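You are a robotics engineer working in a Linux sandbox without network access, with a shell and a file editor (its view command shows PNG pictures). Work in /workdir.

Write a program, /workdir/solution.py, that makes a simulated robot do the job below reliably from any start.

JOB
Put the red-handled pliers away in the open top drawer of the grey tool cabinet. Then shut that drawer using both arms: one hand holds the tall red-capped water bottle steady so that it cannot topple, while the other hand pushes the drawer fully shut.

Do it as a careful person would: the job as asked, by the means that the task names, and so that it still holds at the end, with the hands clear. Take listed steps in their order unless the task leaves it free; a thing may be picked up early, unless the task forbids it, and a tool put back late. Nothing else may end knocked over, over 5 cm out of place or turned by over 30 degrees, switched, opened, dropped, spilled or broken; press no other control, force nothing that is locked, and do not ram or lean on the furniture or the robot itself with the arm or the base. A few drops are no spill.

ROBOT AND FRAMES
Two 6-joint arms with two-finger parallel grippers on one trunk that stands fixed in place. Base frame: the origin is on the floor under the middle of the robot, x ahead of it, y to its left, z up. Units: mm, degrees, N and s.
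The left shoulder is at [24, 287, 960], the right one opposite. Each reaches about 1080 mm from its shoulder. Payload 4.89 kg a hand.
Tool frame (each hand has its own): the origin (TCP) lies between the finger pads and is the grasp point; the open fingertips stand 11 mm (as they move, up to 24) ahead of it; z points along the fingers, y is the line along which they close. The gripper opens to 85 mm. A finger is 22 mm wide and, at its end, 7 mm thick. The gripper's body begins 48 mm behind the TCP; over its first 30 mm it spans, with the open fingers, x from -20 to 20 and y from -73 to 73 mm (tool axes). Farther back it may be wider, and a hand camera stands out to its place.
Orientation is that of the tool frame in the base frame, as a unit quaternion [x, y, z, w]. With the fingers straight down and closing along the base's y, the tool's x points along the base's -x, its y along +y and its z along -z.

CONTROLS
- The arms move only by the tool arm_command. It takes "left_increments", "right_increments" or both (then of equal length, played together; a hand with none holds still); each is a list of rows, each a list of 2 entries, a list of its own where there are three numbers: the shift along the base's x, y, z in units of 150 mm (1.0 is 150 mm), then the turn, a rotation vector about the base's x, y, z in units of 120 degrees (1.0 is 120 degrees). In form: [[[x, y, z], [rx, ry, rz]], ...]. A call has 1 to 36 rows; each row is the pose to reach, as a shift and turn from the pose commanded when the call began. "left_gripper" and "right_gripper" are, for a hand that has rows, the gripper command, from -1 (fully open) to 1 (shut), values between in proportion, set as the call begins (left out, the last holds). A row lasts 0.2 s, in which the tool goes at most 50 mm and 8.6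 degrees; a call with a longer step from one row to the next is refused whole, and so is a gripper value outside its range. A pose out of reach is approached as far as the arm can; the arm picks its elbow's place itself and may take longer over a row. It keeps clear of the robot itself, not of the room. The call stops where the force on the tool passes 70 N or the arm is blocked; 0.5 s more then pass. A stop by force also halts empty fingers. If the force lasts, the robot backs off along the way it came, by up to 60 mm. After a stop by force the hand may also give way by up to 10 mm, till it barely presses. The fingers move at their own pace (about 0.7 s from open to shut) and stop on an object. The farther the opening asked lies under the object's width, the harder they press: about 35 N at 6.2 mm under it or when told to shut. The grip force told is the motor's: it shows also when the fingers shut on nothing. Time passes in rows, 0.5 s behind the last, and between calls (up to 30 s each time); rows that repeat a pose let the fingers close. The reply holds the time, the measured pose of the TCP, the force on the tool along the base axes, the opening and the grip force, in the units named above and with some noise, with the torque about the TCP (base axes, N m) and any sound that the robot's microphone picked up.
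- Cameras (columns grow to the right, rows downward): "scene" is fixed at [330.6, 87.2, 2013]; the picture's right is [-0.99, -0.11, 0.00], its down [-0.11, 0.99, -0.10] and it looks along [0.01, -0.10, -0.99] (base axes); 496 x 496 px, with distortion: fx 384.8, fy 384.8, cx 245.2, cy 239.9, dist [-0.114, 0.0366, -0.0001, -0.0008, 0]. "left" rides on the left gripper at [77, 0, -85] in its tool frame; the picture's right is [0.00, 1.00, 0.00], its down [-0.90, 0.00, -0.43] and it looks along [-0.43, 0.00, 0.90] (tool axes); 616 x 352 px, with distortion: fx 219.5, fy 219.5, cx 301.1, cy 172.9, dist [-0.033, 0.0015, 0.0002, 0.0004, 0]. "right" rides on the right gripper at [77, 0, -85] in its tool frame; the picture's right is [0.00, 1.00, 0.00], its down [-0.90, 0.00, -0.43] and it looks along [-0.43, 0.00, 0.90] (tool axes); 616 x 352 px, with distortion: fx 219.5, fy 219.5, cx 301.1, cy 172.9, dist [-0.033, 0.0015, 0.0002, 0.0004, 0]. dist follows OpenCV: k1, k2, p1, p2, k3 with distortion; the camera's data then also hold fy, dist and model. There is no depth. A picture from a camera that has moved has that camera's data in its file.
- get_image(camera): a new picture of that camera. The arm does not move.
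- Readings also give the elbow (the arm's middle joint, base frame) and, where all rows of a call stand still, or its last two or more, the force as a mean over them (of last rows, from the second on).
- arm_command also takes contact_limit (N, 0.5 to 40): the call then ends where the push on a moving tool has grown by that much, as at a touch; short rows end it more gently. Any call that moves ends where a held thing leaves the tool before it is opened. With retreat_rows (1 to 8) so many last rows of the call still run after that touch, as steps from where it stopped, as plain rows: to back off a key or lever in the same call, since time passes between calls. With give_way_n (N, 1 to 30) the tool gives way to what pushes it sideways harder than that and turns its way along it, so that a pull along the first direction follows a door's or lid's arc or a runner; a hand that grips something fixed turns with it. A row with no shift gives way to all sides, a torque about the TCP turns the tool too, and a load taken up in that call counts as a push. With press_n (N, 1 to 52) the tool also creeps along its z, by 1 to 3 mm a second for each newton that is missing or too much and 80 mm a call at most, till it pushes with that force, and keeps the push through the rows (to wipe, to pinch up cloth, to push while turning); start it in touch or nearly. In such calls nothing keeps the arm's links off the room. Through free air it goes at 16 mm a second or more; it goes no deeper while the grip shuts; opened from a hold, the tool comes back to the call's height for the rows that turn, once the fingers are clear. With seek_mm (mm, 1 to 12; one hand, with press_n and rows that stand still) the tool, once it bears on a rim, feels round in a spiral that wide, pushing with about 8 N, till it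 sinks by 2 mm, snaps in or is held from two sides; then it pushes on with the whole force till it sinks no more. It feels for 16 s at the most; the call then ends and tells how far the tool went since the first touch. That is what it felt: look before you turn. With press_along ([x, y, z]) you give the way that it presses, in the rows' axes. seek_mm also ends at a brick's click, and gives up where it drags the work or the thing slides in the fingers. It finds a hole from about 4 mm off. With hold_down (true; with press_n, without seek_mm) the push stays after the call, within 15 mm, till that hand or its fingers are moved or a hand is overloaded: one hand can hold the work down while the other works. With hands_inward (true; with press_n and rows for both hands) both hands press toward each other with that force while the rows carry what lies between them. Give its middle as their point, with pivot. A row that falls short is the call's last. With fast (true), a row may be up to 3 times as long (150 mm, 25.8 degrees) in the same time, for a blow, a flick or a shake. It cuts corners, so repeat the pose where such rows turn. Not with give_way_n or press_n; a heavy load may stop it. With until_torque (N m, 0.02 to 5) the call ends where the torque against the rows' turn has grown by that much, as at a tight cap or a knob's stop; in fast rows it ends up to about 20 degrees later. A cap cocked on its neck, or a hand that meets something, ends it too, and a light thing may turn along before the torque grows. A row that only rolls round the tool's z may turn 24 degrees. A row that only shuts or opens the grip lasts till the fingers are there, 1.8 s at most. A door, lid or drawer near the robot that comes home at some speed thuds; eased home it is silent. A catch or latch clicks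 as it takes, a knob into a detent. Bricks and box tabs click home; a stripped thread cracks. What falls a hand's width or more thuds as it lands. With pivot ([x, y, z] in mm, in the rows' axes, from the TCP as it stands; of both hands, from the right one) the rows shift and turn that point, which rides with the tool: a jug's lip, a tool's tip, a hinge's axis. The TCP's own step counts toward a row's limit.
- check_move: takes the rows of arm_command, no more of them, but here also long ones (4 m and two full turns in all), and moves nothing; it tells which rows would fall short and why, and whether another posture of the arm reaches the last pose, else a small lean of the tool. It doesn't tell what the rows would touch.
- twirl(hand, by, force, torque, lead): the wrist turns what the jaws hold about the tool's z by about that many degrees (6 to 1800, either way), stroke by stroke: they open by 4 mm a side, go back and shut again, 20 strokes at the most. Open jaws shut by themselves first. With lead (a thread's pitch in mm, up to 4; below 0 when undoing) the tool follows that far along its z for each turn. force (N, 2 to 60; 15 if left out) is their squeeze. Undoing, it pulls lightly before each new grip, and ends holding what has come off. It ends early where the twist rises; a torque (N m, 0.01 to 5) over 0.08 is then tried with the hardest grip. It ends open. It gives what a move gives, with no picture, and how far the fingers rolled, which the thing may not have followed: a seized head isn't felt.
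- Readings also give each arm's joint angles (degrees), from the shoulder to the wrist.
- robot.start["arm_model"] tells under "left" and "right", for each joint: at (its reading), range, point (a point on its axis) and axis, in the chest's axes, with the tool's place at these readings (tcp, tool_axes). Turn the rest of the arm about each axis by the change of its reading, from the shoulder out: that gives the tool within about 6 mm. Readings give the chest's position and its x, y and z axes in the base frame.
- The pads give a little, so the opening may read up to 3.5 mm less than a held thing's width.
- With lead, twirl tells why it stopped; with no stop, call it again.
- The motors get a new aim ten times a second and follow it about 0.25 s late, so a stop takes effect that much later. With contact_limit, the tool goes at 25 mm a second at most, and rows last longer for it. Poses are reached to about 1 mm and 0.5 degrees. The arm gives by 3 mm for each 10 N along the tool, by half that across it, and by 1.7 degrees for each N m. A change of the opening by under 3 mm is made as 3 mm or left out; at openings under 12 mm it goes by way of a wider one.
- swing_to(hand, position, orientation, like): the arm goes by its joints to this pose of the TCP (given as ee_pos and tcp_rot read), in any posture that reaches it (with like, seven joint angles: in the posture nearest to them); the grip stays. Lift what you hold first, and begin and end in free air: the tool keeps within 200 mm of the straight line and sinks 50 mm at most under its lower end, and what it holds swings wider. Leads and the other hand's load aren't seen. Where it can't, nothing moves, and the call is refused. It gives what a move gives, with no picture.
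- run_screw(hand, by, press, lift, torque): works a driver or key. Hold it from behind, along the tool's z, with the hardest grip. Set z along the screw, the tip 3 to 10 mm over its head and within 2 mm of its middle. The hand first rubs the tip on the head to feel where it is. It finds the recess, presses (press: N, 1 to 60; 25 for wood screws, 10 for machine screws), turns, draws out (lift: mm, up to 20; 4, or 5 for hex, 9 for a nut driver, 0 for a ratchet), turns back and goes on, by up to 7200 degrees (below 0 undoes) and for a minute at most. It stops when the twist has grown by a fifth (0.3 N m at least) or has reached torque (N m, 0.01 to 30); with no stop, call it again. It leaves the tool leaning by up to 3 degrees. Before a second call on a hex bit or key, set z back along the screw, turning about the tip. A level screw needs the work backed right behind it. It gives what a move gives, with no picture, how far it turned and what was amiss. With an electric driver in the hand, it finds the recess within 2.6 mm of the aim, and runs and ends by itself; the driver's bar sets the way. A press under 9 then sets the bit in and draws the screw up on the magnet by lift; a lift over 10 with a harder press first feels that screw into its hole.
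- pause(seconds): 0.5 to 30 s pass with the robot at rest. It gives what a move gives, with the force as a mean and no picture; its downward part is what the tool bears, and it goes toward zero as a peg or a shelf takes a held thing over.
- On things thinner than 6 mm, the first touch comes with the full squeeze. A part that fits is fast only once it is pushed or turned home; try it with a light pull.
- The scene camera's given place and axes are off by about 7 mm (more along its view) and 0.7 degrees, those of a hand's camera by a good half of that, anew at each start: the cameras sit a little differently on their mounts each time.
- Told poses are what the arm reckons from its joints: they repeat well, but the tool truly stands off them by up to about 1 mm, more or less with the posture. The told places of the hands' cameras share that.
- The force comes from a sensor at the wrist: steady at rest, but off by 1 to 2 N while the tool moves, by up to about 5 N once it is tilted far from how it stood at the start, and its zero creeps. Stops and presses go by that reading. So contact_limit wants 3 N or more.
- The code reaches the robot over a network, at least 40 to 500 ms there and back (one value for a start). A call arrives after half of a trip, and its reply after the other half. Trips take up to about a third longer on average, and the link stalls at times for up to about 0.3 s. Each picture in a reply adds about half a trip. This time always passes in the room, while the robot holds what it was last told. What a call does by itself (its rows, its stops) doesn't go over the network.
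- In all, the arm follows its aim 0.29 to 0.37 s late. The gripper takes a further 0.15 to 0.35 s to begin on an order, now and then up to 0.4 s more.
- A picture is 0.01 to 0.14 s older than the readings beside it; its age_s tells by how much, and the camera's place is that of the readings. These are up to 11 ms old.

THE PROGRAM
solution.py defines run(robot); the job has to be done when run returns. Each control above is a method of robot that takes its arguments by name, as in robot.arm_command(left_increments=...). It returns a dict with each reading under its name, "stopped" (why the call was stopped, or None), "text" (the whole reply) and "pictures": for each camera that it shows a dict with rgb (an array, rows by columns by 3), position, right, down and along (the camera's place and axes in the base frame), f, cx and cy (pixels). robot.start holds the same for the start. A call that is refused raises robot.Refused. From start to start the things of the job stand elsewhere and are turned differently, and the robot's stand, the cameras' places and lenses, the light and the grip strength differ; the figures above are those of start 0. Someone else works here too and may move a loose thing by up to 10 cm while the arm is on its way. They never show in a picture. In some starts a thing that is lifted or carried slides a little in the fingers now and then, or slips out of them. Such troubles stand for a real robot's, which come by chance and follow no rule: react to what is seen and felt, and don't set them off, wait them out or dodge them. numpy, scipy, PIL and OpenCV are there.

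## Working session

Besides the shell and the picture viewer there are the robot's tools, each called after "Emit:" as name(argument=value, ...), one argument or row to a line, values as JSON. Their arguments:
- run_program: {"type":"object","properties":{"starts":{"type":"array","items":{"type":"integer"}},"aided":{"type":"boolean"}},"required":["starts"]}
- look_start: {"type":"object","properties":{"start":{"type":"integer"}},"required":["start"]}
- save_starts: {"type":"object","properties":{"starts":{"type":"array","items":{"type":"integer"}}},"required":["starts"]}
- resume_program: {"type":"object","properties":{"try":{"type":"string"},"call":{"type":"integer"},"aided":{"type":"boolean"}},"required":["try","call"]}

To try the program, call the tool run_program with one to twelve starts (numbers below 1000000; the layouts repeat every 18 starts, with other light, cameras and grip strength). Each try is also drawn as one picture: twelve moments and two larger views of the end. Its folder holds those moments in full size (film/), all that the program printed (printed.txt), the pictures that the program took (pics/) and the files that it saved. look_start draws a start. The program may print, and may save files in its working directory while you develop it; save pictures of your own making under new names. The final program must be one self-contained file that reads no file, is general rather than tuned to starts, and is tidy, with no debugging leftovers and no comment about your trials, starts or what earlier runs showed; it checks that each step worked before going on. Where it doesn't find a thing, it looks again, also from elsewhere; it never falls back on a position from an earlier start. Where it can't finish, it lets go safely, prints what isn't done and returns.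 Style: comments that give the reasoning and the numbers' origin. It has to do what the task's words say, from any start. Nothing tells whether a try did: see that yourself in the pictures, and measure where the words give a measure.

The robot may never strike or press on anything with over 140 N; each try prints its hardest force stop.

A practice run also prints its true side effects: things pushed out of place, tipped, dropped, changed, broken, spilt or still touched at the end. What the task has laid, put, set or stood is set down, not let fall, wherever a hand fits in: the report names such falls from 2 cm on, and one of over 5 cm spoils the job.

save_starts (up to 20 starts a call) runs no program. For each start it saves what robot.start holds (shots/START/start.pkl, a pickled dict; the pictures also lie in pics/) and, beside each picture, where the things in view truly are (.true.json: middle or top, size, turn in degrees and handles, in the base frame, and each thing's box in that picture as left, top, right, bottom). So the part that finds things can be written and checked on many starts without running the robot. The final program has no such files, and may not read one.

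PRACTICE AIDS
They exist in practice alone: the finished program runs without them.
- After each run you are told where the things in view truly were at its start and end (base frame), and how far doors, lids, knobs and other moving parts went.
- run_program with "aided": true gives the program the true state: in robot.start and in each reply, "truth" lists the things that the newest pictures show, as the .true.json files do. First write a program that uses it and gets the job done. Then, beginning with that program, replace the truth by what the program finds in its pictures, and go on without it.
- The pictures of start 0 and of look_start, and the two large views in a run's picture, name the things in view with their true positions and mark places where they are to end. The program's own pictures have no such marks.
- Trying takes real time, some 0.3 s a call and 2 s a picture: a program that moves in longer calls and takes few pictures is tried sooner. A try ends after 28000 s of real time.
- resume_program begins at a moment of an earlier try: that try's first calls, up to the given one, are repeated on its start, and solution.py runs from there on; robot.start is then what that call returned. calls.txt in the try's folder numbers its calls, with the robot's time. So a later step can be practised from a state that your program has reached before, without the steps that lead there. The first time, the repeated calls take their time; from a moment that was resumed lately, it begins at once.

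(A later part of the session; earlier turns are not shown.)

View /tmp/s3.png

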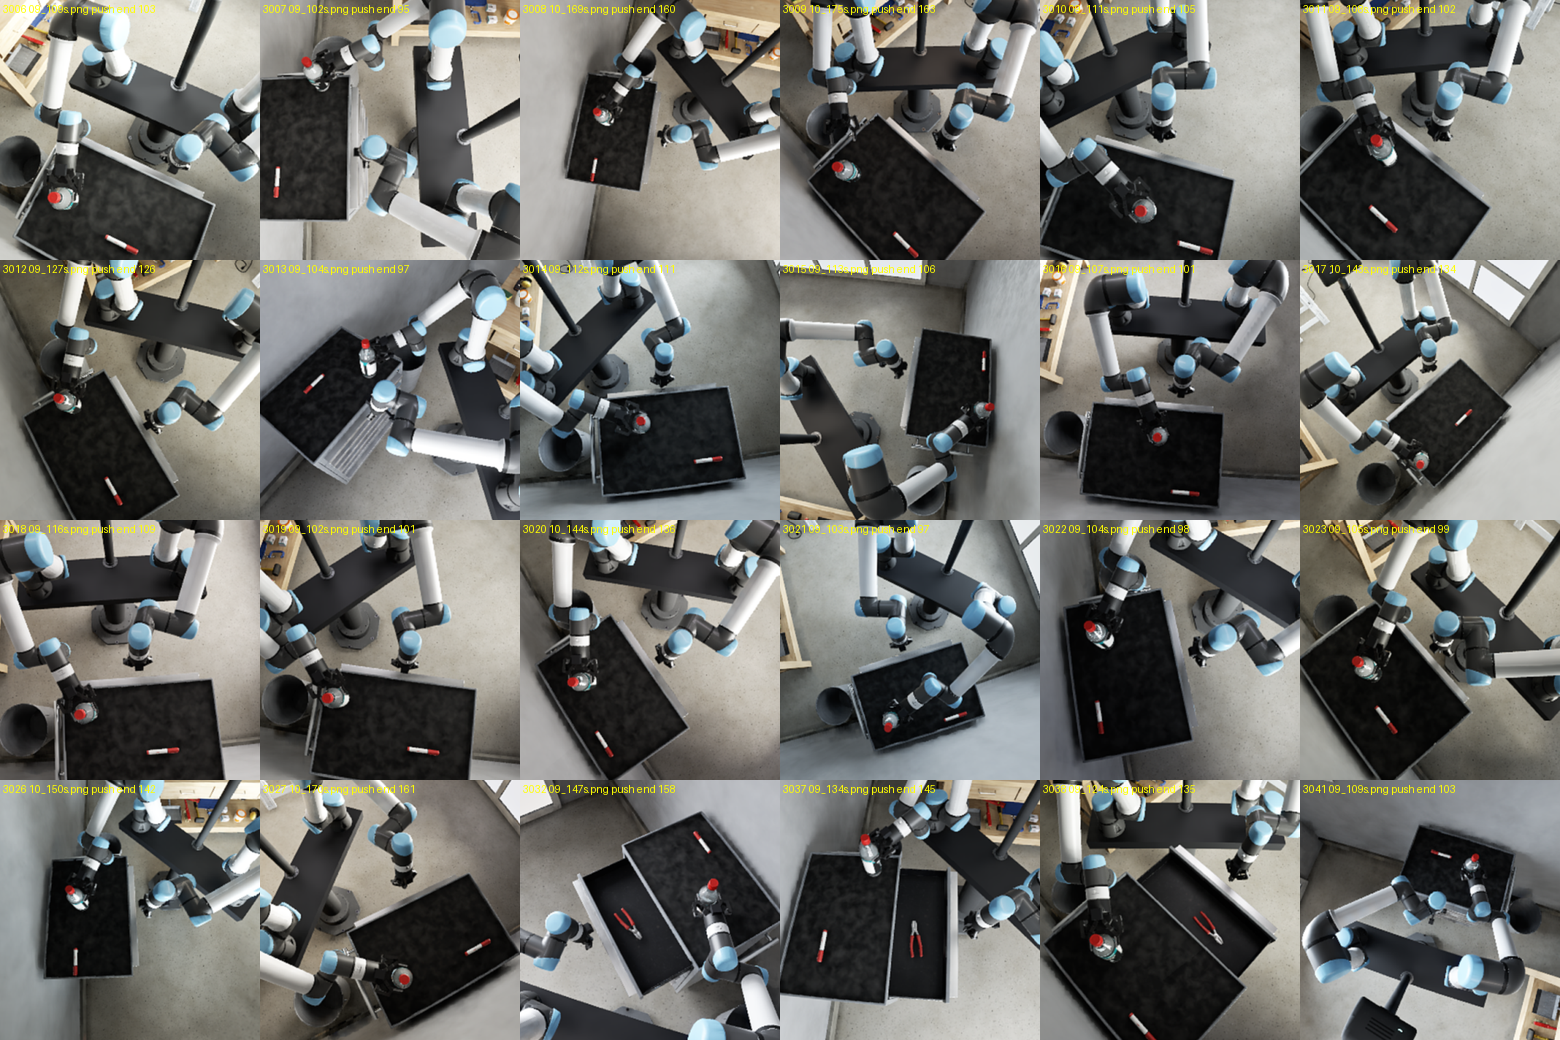

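Emit:
run_program(
  starts=[41004,41005,41006,41007,41008,41009,41010,41011,41012,41013,41014,41015],
)

```text
start 41004: the program ran to its end; ended at 126 s after 58 calls; force stops 0; side effects: none; picture: runs/035_start41004/film.png
truly, at the start (base frame, mm): pliers middle [594.0, 93.0, 968.0], turned 105.0 degrees; top tool cabinet drawer inside top [426.0, 0.0, 852.0], turned -90.0 degrees; deionized water bottle middle [685.0, -201.0, 1081.0], turned 121.0 degrees; top tool cabinet drawer middle [336.0, 0.0, 872.0], slid to 250.0 (shut 0.0, open 375.0); lid middle [685.0, -201.0, 1195.0], turned 121.0 degrees; marker pen middle [750.0, 57.0, 969.0], turned 90.0 degrees
truly, at the end (base frame, mm): deionized water bottle middle [685.0, -201.0, 1081.0], turned 121.0 degrees; top tool cabinet drawer middle [586.0, 0.0, 872.0], slid to -0.0 (shut 0.0, open 375.0); lid middle [685.0, -201.0, 1195.0], turned 121.0 degrees
truly, parts that move: top tool cabinet drawer slides from 0 (shut) to 375 (open) mm: 250 at the start, 0 to 250 on the way, -0 at the end
Done: the pliers are in the drawer, and it was shut while the bottle was held.

start 41005: the program ran to its end; ended at 165 s after 81 calls; force stops 0; side effects: none; picture: runs/035_start41005/film.png
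truly, at the start (base frame, mm): pliers middle [612.0, 295.0, 968.0], turned -29.0 degrees; top tool cabinet drawer inside top [476.0, 50.0, 852.0], turned -90.0 degrees; deionized water bottle middle [645.0, -245.0, 1081.0], turned 170.0 degrees; top tool cabinet drawer middle [386.0, 50.0, 872.0], slid to 250.0 (shut 0.0, open 375.0); lid middle [645.0, -245.0, 1195.0], turned 170.0 degrees
truly, at the end (base frame, mm): deionized water bottle middle [645.0, -245.0, 1081.0], turned 169.0 degrees; top tool cabinet drawer middle [636.0, 50.0, 872.0], slid to -0.0 (shut 0.0, open 375.0); lid middle [645.0, -245.0, 1195.0], turned 169.0 degrees
truly, parts that move: top tool cabinet drawer slides from 0 (shut) to 375 (open) mm: 250 at the start, 0 to 250 on the way, -0 at the end; second tool cabinet drawer slides from 0 (shut) to 375 (open) mm: 0 at the start, 0 to 0 on the way, 0 at the end; third tool cabinet drawer slides from 0 (shut) to 375 (open) mm: 0 at the start, 0 to 0 on the way, 0 at the end; fourth tool cabinet drawer slides from 0 (shut) to 375 (open) mm: 0 at the start, 0 to 0 on the way, 0 at the end
The pliers slipped out of the fingers and fell; looking for them.
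Done: the pliers are in the drawer, and it was shut while the bottle was held.

start 41006: the program ran to its end; ended at 185 s after 76 calls; force stops 0; side effects: none; picture: runs/035_start41006/film.png
truly, at the start (base frame, mm): pliers middle [921.0, -36.0, 968.0], turned 48.0 degrees; top tool cabinet drawer inside top [619.0, 17.0, 852.0], turned -135.0 degrees; deionized water bottle middle [789.0, -225.0, 1081.0], turned 6.0 degrees; top tool cabinet drawer middle [556.0, 80.0, 872.0], slid to 250.0 (shut 0.0, open 375.0); lid middle [789.0, -225.0, 1195.0], turned 6.0 degrees
truly, at the end (base frame, mm): deionized water bottle middle [790.0, -225.0, 1081.0], turned 6.0 degrees; top tool cabinet drawer middle [733.0, -96.0, 872.0], slid to -0.0 (shut 0.0, open 375.0)
truly, parts that move: top tool cabinet drawer slides from 0 (shut) to 375 (open) mm: 250 at the start, 0 to 250 on the way, -0 at the end; second tool cabinet drawer slides from 0 (shut) to 375 (open) mm: 0 at the start, 0 to 0 on the way, 0 at the end; third tool cabinet drawer slides from 0 (shut) to 375 (open) mm: 0 at the start, 0 to 0 on the way, 0 at the end; fourth tool cabinet drawer slides from 0 (shut) to 375 (open) mm: 0 at the start, 0 to 0 on the way, 0 at the end
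Done: the pliers are in the drawer, and it was shut while the bottle was held.

start 41007: the program ran to its end; ended at 191 s after 87 calls; force stops 0; side effects: none; picture: runs/035_start41007/film.png
truly, at the start (base frame, mm): pliers middle [796.0, -234.0, 968.0], turned 61.0 degrees; top tool cabinet drawer inside top [619.0, 17.0, 852.0], turned -135.0 degrees; deionized water bottle middle [696.0, -351.0, 1081.0], turned 160.0 degrees; top tool cabinet drawer middle [556.0, 80.0, 872.0], slid to 250.0 (shut 0.0, open 375.0); lid middle [696.0, -351.0, 1195.0], turned 160.0 degrees
truly, at the end (base frame, mm): deionized water bottle middle [696.0, -351.0, 1081.0], turned 160.0 degrees; top tool cabinet drawer middle [733.0, -96.0, 872.0], slid to -0.0 (shut 0.0, open 375.0); lid middle [696.0, -351.0, 1195.0], turned 160.0 degrees
truly, parts that move: top tool cabinet drawer slides from 0 (shut) to 375 (open) mm: 250 at the start, 0 to 250 on the way, -0 at the end; second tool cabinet drawer slides from 0 (shut) to 375 (open) mm: 0 at the start, 0 to 0 on the way, 0 at the end; third tool cabinet drawer slides from 0 (shut) to 375 (open) mm: 0 at the start, 0 to 0 on the way, 0 at the end; fourth tool cabinet drawer slides from 0 (shut) to 375 (open) mm: 0 at the start, 0 to 0 on the way, 0 at the end
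Done: the pliers are in the drawer, and it was shut while the bottle was held.

start 41008: the program ran to its end; ended at 140 s after 64 calls; force stops 0; side effects: none; picture: runs/035_start41008/film.png
truly, at the start (base frame, mm): pliers middle [858.0, 7.0, 968.0], turned -132.0 degrees; top tool cabinet drawer inside top [619.0, -54.0, 852.0], turned -135.0 degrees; deionized water bottle middle [809.0, -207.0, 1081.0], turned -59.0 degrees; top tool cabinet drawer middle [556.0, 10.0, 872.0], slid to 250.0 (shut 0.0, open 375.0); lid middle [809.0, -207.0, 1195.0], turned -59.0 degrees
truly, at the end (base frame, mm): deionized water bottle middle [809.0, -206.0, 1081.0], turned -59.0 degrees; top tool cabinet drawer middle [733.0, -167.0, 872.0], slid to -0.0 (shut 0.0, open 375.0)
truly, parts that move: top tool cabinet drawer slides from 0 (shut) to 375 (open) mm: 250 at the start, 0 to 250 on the way, -0 at the end; second tool cabinet drawer slides from 0 (shut) to 375 (open) mm: 0 at the start, 0 to 0 on the way, 0 at the end; third tool cabinet drawer slides from 0 (shut) to 375 (open) mm: 0 at the start, 0 to 0 on the way, 0 at the end; fourth tool cabinet drawer slides from 0 (shut) to 375 (open) mm: 0 at the start, 0 to 0 on the way, 0 at the end
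The pliers slipped out of the fingers and fell; looking for them.
Done: the pliers are in the drawer, and it was shut while the bottle was held.

start 41009: the program ran to its end; ended at 124 s after 58 calls; force stops 0; side effects: none; picture: runs/035_start41009/film.png
truly, at the start (base frame, mm): pliers middle [931.0, -102.0, 968.0], turned -72.0 degrees; top tool cabinet drawer inside top [690.0, -54.0, 852.0], turned -135.0 degrees; deionized water bottle middle [716.0, -221.0, 1081.0], turned 16.0 degrees; top tool cabinet drawer middle [627.0, 10.0, 872.0], slid to 250.0 (shut 0.0, open 375.0); lid middle [716.0, -221.0, 1195.0], turned 16.0 degrees
truly, at the end (base frame, mm): deionized water bottle middle [716.0, -221.0, 1081.0], turned 16.0 degrees; top tool cabinet drawer middle [803.0, -167.0, 872.0], slid to -0.0 (shut 0.0, open 375.0); lid middle [716.0, -221.0, 1195.0], turned 16.0 degrees
truly, parts that move: top tool cabinet drawer slides from 0 (shut) to 375 (open) mm: 250 at the start, 0 to 250 on the way, -0 at the end; second tool cabinet drawer slides from 0 (shut) to 375 (open) mm: 0 at the start, 0 to 0 on the way, 0 at the end; third tool cabinet drawer slides from 0 (shut) to 375 (open) mm: 0 at the start, 0 to 0 on the way, 0 at the end; fourth tool cabinet drawer slides from 0 (shut) to 375 (open) mm: 0 at the start, 0 to 0 on the way, 0 at the end
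Done: the pliers are in the drawer, and it was shut while the bottle was held.

start 41010: the program ran to its end; ended at 147 s after 69 calls; force stops 0; side effects: none; picture: runs/035_start41010/film.png
truly, at the start (base frame, mm): pliers middle [792.0, -103.0, 968.0], turned -96.0 degrees; top tool cabinet drawer inside top [690.0, -54.0, 852.0], turned -135.0 degrees; deionized water bottle middle [681.0, -404.0, 1081.0], turned 103.0 degrees; top tool cabinet drawer middle [627.0, 10.0, 872.0], slid to 250.0 (shut 0.0, open 375.0); lid middle [681.0, -404.0, 1195.0], turned 103.0 degrees
truly, at the end (base frame, mm): deionized water bottle middle [681.0, -404.0, 1081.0], turned 103.0 degrees; top tool cabinet drawer middle [803.0, -167.0, 872.0], slid to -0.0 (shut 0.0, open 375.0); lid middle [681.0, -404.0, 1195.0], turned 103.0 degrees
truly, parts that move: top tool cabinet drawer slides from 0 (shut) to 375 (open) mm: 250 at the start, 0 to 250 on the way, -0 at the end; second tool cabinet drawer slides from 0 (shut) to 375 (open) mm: 0 at the start, 0 to 0 on the way, 0 at the end; third tool cabinet drawer slides from 0 (shut) to 375 (open) mm: 0 at the start, 0 to 0 on the way, 0 at the end
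Done: the pliers are in the drawer, and it was shut while the bottle was held.

start 41011: the program ran to its end; ended at 240 s after 103 calls; force stops 0; side effects: none; picture: runs/035_start41011/film.png
truly, at the start (base frame, mm): pliers middle [920.0, -39.0, 968.0], turned -158.0 degrees; top tool cabinet drawer inside top [690.0, -54.0, 852.0], turned -135.0 degrees; deionized water bottle middle [658.0, -277.0, 1081.0], turned -25.0 degrees; top tool cabinet drawer middle [627.0, 10.0, 872.0], slid to 250.0 (shut 0.0, open 375.0); lid middle [658.0, -277.0, 1195.0], turned -25.0 degrees
truly, at the end (base frame, mm): deionized water bottle middle [659.0, -277.0, 1081.0], turned -25.0 degrees; top tool cabinet drawer middle [803.0, -167.0, 872.0], slid to -0.0 (shut 0.0, open 375.0); lid middle [659.0, -277.0, 1195.0], turned -25.0 degrees
truly, parts that move: top tool cabinet drawer slides from 0 (shut) to 375 (open) mm: 250 at the start, 0 to 250 on the way, -0 at the end; second tool cabinet drawer slides from 0 (shut) to 375 (open) mm: 0 at the start, 0 to 0 on the way, 0 at the end; third tool cabinet drawer slides from 0 (shut) to 375 (open) mm: 0 at the start, 0 to 0 on the way, 0 at the end; fourth tool cabinet drawer slides from 0 (shut) to 375 (open) mm: 0 at the start, 0 to 0 on the way, 0 at the end
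The pliers slipped out of the fingers and fell; looking for them.
The pliers slipped out of the fingers and fell; looking for them.
Done: the pliers are in the drawer, and it was shut while the bottle was held.

start 41012: the program ran to its end; ended at 135 s after 59 calls; force stops 0; side effects: none; picture: runs/035_start41012/film.png
truly, at the start (base frame, mm): pliers middle [876.0, -230.0, 968.0], turned -83.0 degrees; top tool cabinet drawer inside top [619.0, 17.0, 852.0], turned -135.0 degrees; deionized water bottle middle [662.0, -200.0, 1081.0], turned 130.0 degrees; top tool cabinet drawer middle [556.0, 80.0, 872.0], slid to 250.0 (shut 0.0, open 375.0); lid middle [662.0, -200.0, 1195.0], turned 130.0 degrees
truly, at the end (base frame, mm): deionized water bottle middle [662.0, -200.0, 1081.0], turned 130.0 degrees; top tool cabinet drawer middle [733.0, -96.0, 872.0], slid to -0.0 (shut 0.0, open 375.0); lid middle [662.0, -200.0, 1195.0], turned 130.0 degrees
truly, parts that move: top tool cabinet drawer slides from 0 (shut) to 375 (open) mm: 250 at the start, 0 to 250 on the way, -0 at the end; second tool cabinet drawer slides from 0 (shut) to 375 (open) mm: 0 at the start, 0 to 0 on the way, 0 at the end; third tool cabinet drawer slides from 0 (shut) to 375 (open) mm: 0 at the start, 0 to 0 on the way, 0 at the end
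Done: the pliers are in the drawer, and it was shut while the bottle was held.

start 41013: the program ran to its end; ended at 150 s after 70 calls; force stops 0; side effects: none; picture: runs/035_start41013/film.png
truly, at the start (base frame, mm): pliers middle [712.0, -143.0, 968.0], turned 98.0 degrees; top tool cabinet drawer inside top [619.0, -54.0, 852.0], turned -135.0 degrees; deionized water bottle middle [780.0, -444.0, 1081.0], turned 52.0 degrees; top tool cabinet drawer middle [556.0, 10.0, 872.0], slid to 250.0 (shut 0.0, open 375.0); lid middle [780.0, -444.0, 1195.0], turned 52.0 degrees
truly, at the end (base frame, mm): deionized water bottle middle [780.0, -445.0, 1081.0], turned 51.0 degrees; top tool cabinet drawer middle [733.0, -167.0, 872.0], slid to -0.0 (shut 0.0, open 375.0)
truly, parts that move: top tool cabinet drawer slides from 0 (shut) to 375 (open) mm: 250 at the start, -0 to 250 on the way, -0 at the end; second tool cabinet drawer slides from 0 (shut) to 375 (open) mm: 0 at the start, 0 to 0 on the way, 0 at the end; third tool cabinet drawer slides from 0 (shut) to 375 (open) mm: 0 at the start, 0 to 0 on the way, 0 at the end
Done: the pliers are in the drawer, and it was shut while the bottle was held.

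start 41014: the program ran to its end; ended at 125 s after 58 calls; force stops 0; side effects: none; picture: runs/035_start41014/film.png
truly, at the start (base frame, mm): pliers middle [910.0, 80.0, 968.0], turned 157.0 degrees; top tool cabinet drawer inside top [626.0, -100.0, 852.0], turned -90.0 degrees; deionized water bottle middle [791.0, -73.0, 1081.0], turned -171.0 degrees; top tool cabinet drawer middle [536.0, -100.0, 872.0], slid to 250.0 (shut 0.0, open 375.0); lid middle [791.0, -73.0, 1195.0], turned -172.0 degrees
truly, at the end (base frame, mm): deionized water bottle middle [791.0, -73.0, 1081.0], turned -171.0 degrees; top tool cabinet drawer middle [786.0, -100.0, 872.0], slid to -0.0 (shut 0.0, open 375.0)
truly, parts that move: top tool cabinet drawer slides from 0 (shut) to 375 (open) mm: 250 at the start, 0 to 250 on the way, -0 at the end; second tool cabinet drawer slides from 0 (shut) to 375 (open) mm: 0 at the start, 0 to 0 on the way, 0 at the end; third tool cabinet drawer slides from 0 (shut) to 375 (open) mm: 0 at the start, 0 to 0 on the way, 0 at the end; fourth tool cabinet drawer slides from 0 (shut) to 375 (open) mm: 0 at the start, 0 to 0 on the way, 0 at the end
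Done: the pliers are in the drawer, and it was shut while the bottle was held.

start 41015: the program ran to its end; ended at 128 s after 58 calls; force stops 0; side effects: none; picture: runs/035_start41015/film.png
truly, at the start (base frame, mm): pliers middle [587.0, 207.0, 968.0], turned -107.0 degrees; top tool cabinet drawer inside top [426.0, 0.0, 852.0], turned -90.0 degrees; deionized water bottle middle [750.0, -279.0, 1081.0], turned 42.0 degrees; top tool cabinet drawer middle [336.0, 0.0, 872.0], slid to 250.0 (shut 0.0, open 375.0); marker pen middle [750.0, 67.0, 969.0], turned 90.0 degrees; lid middle [750.0, -279.0, 1195.0], turned 42.0 degrees
truly, at the end (base frame, mm): deionized water bottle middle [750.0, -279.0, 1081.0], turned 42.0 degrees; top tool cabinet drawer middle [586.0, 0.0, 872.0], slid to -0.0 (shut 0.0, open 375.0); lid middle [750.0, -279.0, 1195.0], turned 42.0 degrees
truly, parts that move: top tool cabinet drawer slides from 0 (shut) to 375 (open) mm: 250 at the start, 0 to 250 on the way, -0 at the end
Done: the pliers are in the drawer, and it was shut while the bottle was held.
```

```bash
cd /workdir/runs; python - <<'EOF'
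from PIL import Image, ImageDraw
import glob,os
w=230
def surveys(d):
    # scene pictures taken together with both hand pictures
    out=[]
    for f in sorted(glob.glob(d+'/pics/*_scene.png'))[1:]:
        n=int(os.path.basename(f)[:3])
        if os.path.exists(f'{d}/pics/{n+1:03d}_left.png') and os.path.exists(f'{d}/pics/{n+2:03d}_right.png'): out.append(f)
    return out
D=['035_start41005','035_start41008','035_start41011']
S=Image.new('RGB',(7*w,5*w))
def put(f,c,r):
    im=Image.open(f).convert('RGB').resize((w,w),Image.LANCZOS)
    ImageDraw.Draw(im).text((3,3),f.split('/')[0][-5:]+' '+os.path.basename(f),fill=(255,255,0)); S.paste(im,(c*w,r*w))
for r,d in enumerate(D):
    for k,f in enumerate(surveys(d)[:7]): put(f,k,r)
for k,d in enumerate([d for d in sorted(glob.glob('035_*')) if d not in D]): put(surveys(d)[-2],k%7,3+k//7)
S.save('/tmp/s4.png')
EOF
for d in 035_start41005 035_start41008 035_start41011; do echo $d; cut -c1-30 $d/calls.txt | sed -n 14,72p | sed 's/ s arm_command/A/;s/ s get_image/I/' | tr '\n' ';'; echo; done
```

```text
035_start41005
14 28.5A;15 30.9A;16 31.9A;17 32.0I;18 35.7A;19 38.5A;20 39.5A;21 40.4A;22 42.1A;23 43.1A;24 44.6A;25 48.4A;26 49.7A;27 50.7A;28 50.8I;29 50.9I;30 51.1I;31 61.1A;32 61.2I;33 61.4I;34 66.7A;35 66.8I;36 67.0I;37 71.7A;38 74.1A;39 75.0A;40 75.1I;41 78.8A;42 84.3A;43 87.7A;44 90.1A;45 91.5A;46 92.4A;47 96.0A;48 96.1I;49 103.1A;50 104.7A;51 105.6A;52 105.7I;53 105.8I;54 106.0I;55 111.0A;56 111.1I;57 113.3A;58 113.4I;59 115.2A;60 115.3I;61 118.5A;62 119.8A;63 120.8A;64 122.5A;65 123.5A;66 127.4A;67 131.3A;68 143.1A;69 145.0A;70 146.7A;71 149.3A;72 150.6A;
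035_start41008
14 33.0A;15 35.6A;16 36.7A;17 36.9I;18 40.6A;19 45.8A;20 48.3A;21 49.3A;22 50.3A;23 52.1A;24 53.2A;25 56.2A;26 62.8A;27 64.2A;28 65.3A;29 65.5I;30 65.8I;31 66.1I;32 71.5A;33 71.6I;34 76.8A;35 77.0I;36 77.3I;37 77.6I;38 82.9A;39 83.1I;40 85.2A;41 85.4I;42 87.3A;43 87.5I;44 90.8A;45 92.2A;46 93.2A;47 95.1A;48 96.1A;49 99.8A;50 103.7A;51 115.6A;52 117.6A;53 119.4A;54 121.9A;55 123.3A;56 124.3A;57 127.5A;58 132.2A;59 134.2A;60 135.2A;61 139.4A;62 139.6I;63 139.9I;64 140.2I;
035_start41011
14 36.1A;15 38.4A;16 39.5A;17 39.8I;18 43.8A;19 46.2A;20 47.4A;21 48.6A;22 50.5A;23 51.6A;24 53.4A;25 59.1A;26 60.9A;27 62.0A;28 62.3I;29 62.9I;30 63.4I;31 73.1A;32 73.5I;33 74.0I;34 79.9A;35 80.2I;36 80.8I;37 85.8A;38 88.4A;39 89.6A;40 89.9I;41 93.4A;42 94.5A;43 95.8A;44 97.8A;45 98.9A;46 101.7A;47 108.4A;48 110.0A;49 111.1A;50 111.5I;51 112.0I;52 112.6I;53 122.0A;54 122.4I;55 123.0I;56 128.7A;57 129.1I;58 129.6I;59 134.5A;60 137.0A;61 138.2A;62 138.6I;63 142.4A;64 147.0A;65 150.6A;66 153.5A;67 155.0A;68 156.2A;69 160.1A;70 160.5I;71 168.5A;72 170.3A;
```

View /tmp/s4.png

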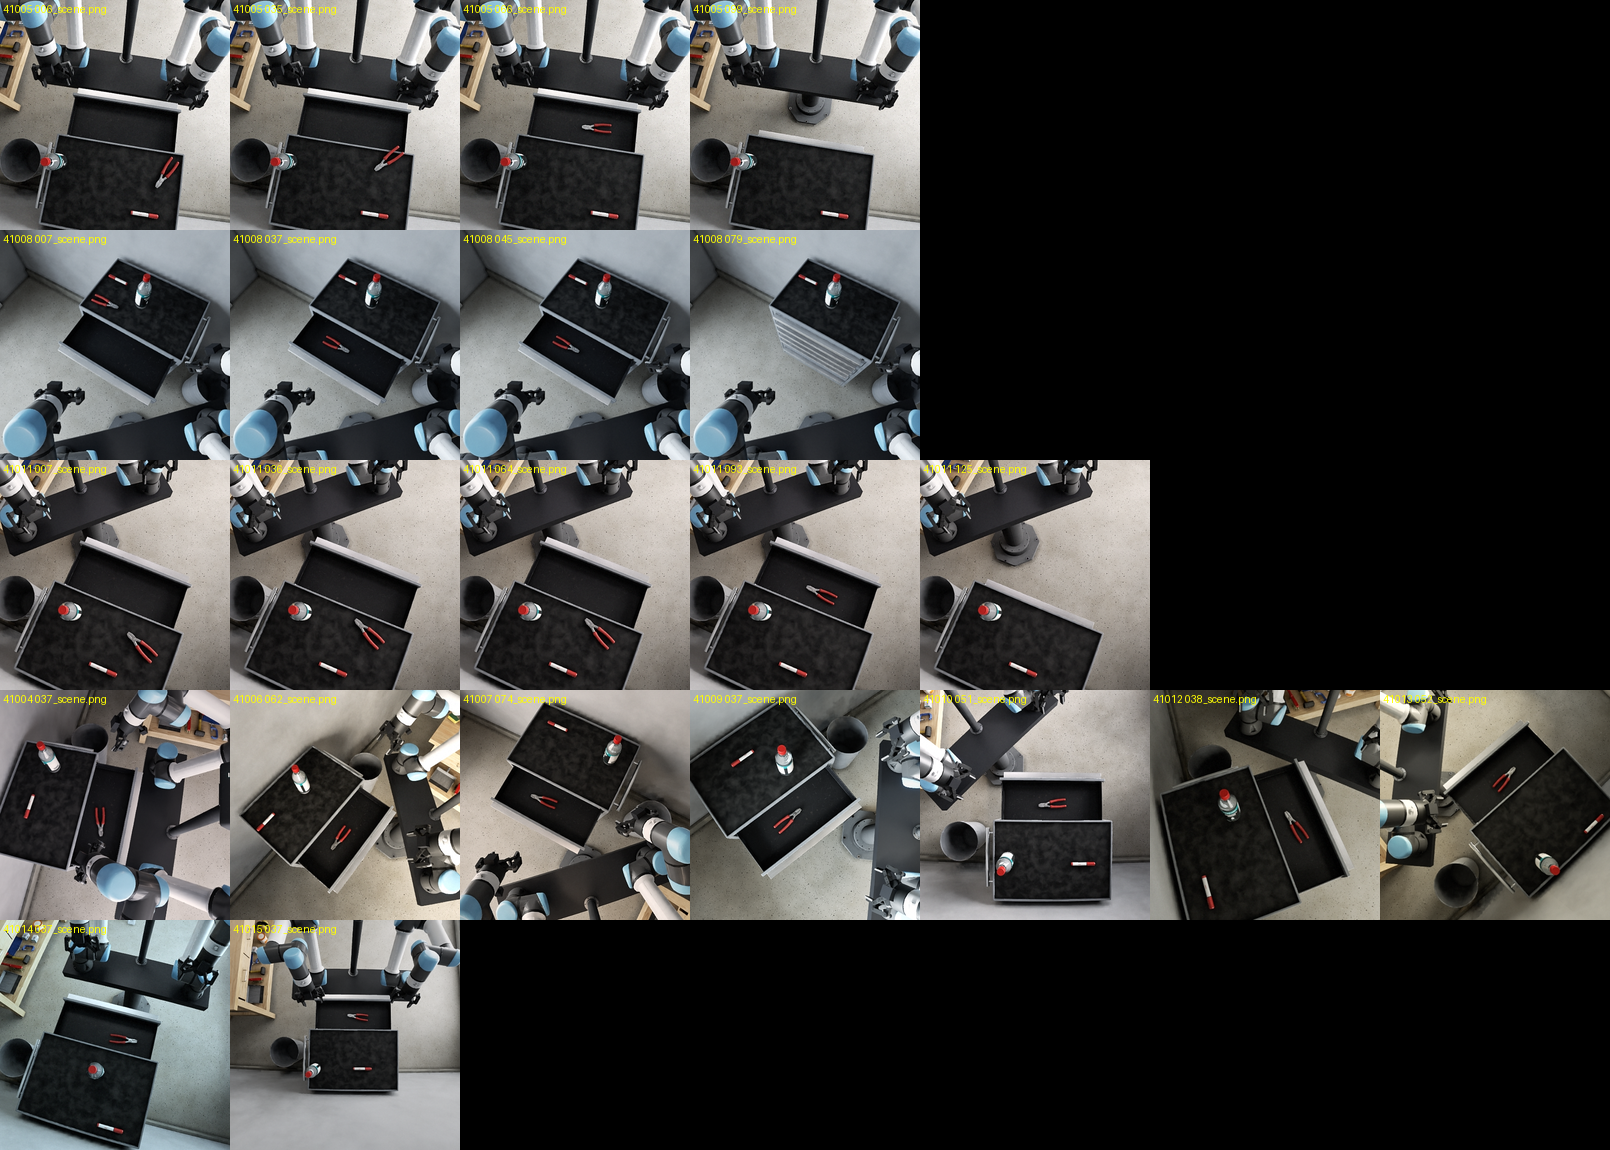

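```bash
cd /workdir; cmp solution.py dev/v5.py && cat > solution.py <<'EOF'
def run(robot):
    s = robot.start
    print(s["t"], s["stopped"])
    for h in ("left", "right"):
        print(h, s[h + "_ee_pos"], s[h + "_width"])
    print(s["text"][:600])
EOF
```

```text
(no output)
```

Emit:
resume_program(
  try="runs/034_start3020",
  call=31,
)

```text
start 3020: the program ran to its end; ended at 73 s after 0 calls; force stops 0; side effects: none; picture: runs/036_start3020/film.png
truly, at the start (base frame, mm): pliers middle [938.0, -58.0, 968.0], turned -6.0 degrees; top tool cabinet drawer inside top [655.0, -19.0, 852.0], turned -135.0 degrees; deionized water bottle middle [788.0, -306.0, 1081.0], turned 103.0 degrees; top tool cabinet drawer middle [591.0, 45.0, 872.0], slid to 250.0 (shut 0.0, open 375.0); lid middle [788.0, -306.0, 1195.0], turned 103.0 degrees
truly, at the end (base frame, mm): pliers middle [641.0, 53.0, 860.0], turned 18.0 degrees; top tool cabinet drawer inside top [655.0, -19.0, 852.0], turned -135.0 degrees; deionized water bottle middle [788.0, -306.0, 1081.0], turned 103.0 degrees; top tool cabinet drawer middle [591.0, 45.0, 872.0], slid to 250.0 (shut 0.0, open 375.0); lid middle [788.0, -306.0, 1195.0], turned 103.0 degrees
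truly, parts that move: top tool cabinet drawer slides from 0 (shut) to 375 (open) mm: 250 at the start, 250 to 250 on the way, 250 at the end; second tool cabinet drawer slides from 0 (shut) to 375 (open) mm: 0 at the start, 0 to 0 on the way, 0 at the end; third tool cabinet drawer slides from 0 (shut) to 375 (open) mm: 0 at the start, 0 to 0 on the way, 0 at the end; fourth tool cabinet drawer slides from 0 (shut) to 375 (open) mm: 0 at the start, 0 to 0 on the way, 0 at the end
72.8 stopped in row 5 (right hand): the held thing left the tool; the commanded pose is now the measured one
left [340.0, 239.9, 1290.0] 85.3
right [644.4, 60.8, 982.5] 29.6
t: 72.8
left_ee_pos: [340.0, 239.9, 1290.0]
left_tcp_rot: [0.128, 0.968, -0.027, 0.215]
left_contact_force: [0.9, 0.6, 0.1]
left_moment: [-0.06, 0.1, 0.0]
left_width: 85.3
left_grip_force: 0.1
left_joint angles: [6.2, -36.1, 0.0, 101.4, 90.1, 86.5, -8.1]
left_elbow: [-189.9, 440.0, 1303.0]
right_ee_pos: [644.4, 60.8, 982.5]
right_tcp_rot: [0.967, 0.152, 0.203, -0.032]
right_contact_force: [-1.3, 0.1, 1.4]
right_moment: [-0.04, -0.08, 0.01]
right_width: 29.6
right_grip_force: 1.9
right_joint angles: [30.9, 29.1, 0.0, 86.0, 138.2, 95.2, -168.0]
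right_elbow: [234.0, -308.1, 1330.8]
right joints a
```

Emit:
resume_program(
  try="runs/035_start41008",
  call=20,
)

```text
start 41008: the program ran to its end; ended at 48 s after 0 calls; force stops 0; side effects: none; picture: runs/037_start41008/film.png
truly, at the start (base frame, mm): pliers middle [858.0, 7.0, 968.0], turned -132.0 degrees; top tool cabinet drawer inside top [619.0, -54.0, 852.0], turned -135.0 degrees; deionized water bottle middle [809.0, -207.0, 1081.0], turned -59.0 degrees; top tool cabinet drawer middle [556.0, 10.0, 872.0], slid to 250.0 (shut 0.0, open 375.0); lid middle [809.0, -207.0, 1195.0], turned -59.0 degrees
truly, at the end (base frame, mm): pliers middle [626.0, 56.0, 860.0], turned -133.0 degrees; top tool cabinet drawer inside top [619.0, -54.0, 852.0], turned -135.0 degrees; deionized water bottle middle [809.0, -207.0, 1081.0], turned -59.0 degrees; top tool cabinet drawer middle [556.0, 10.0, 872.0], slid to 250.0 (shut 0.0, open 375.0); second tool cabinet drawer middle [733.0, -167.0, 779.0], slid to 0.0 (shut 0.0, open 375.0); third tool cabinet drawer middle [733.0, -167.0, 685.0], slid to 0.0 (shut 0.0, open 375.0); lid middle [809.0, -207.0, 1195.0], turned -59.0 degrees; fourth tool cabinet drawer middle [733.0, -167.0, 592.0], slid to 0.0 (shut 0.0, open 375.0); marker pen middle [1017.0, -114.0, 969.0], turned 45.0 degrees
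truly, parts that move: top tool cabinet drawer slides from 0 (shut) to 375 (open) mm: 250 at the start, 250 to 250 on the way, 250 at the end; second tool cabinet drawer slides from 0 (shut) to 375 (open) mm: 0 at the start, 0 to 0 on the way, 0 at the end; third tool cabinet drawer slides from 0 (shut) to 375 (open) mm: 0 at the start, 0 to 0 on the way, 0 at the end; fourth tool cabinet drawer slides from 0 (shut) to 375 (open) mm: 0 at the start, 0 to 0 on the way, 0 at the end
48.3 stopped in row 10 (left hand): the held thing left the tool; the commanded pose is now the measured one
left [628.2, 49.7, 928.8] 17.7
right [340.3, -239.4, 1289.8] 85.3
t: 48.3
left_ee_pos: [628.2, 49.7, 928.8]
left_tcp_rot: [0.891, 0.403, 0.201, -0.059]
left_contact_force: [0.3, -1.1, 0.1]
left_moment: [0.15, 0.02, 0.12]
left_width: 17.7
left_grip_force: 1.7
left_joint angles: [29.7, 29.0, 0.0, 91.1, 128.7, 112.7, -103.4]
left_elbow: [235.9, 311.9, 1331.8]
right_ee_pos: [340.3, -239.4, 1289.8]
right_tcp_rot: [-0.126, 0.968, 0.029, 0.214]
right_contact_force: [-0.9, -0.5, 0.8]
right_moment: [0.08, -0.11, 0.02]
right_width: 85.3
right_grip_force: 0.1
right_joint angles: [6.0, -36.0, 0.0, 101.3, 89.9, 86.1, -8.0]
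right_elbow: [-189.0, -438.9, 1304.1]
left joint
```

```bash
cd /workdir; cp dev/v5.py solution.py; md5sum solution.py
```

```text
b86867ffa0a21d326151d0bb2b1988c8  solution.py
```

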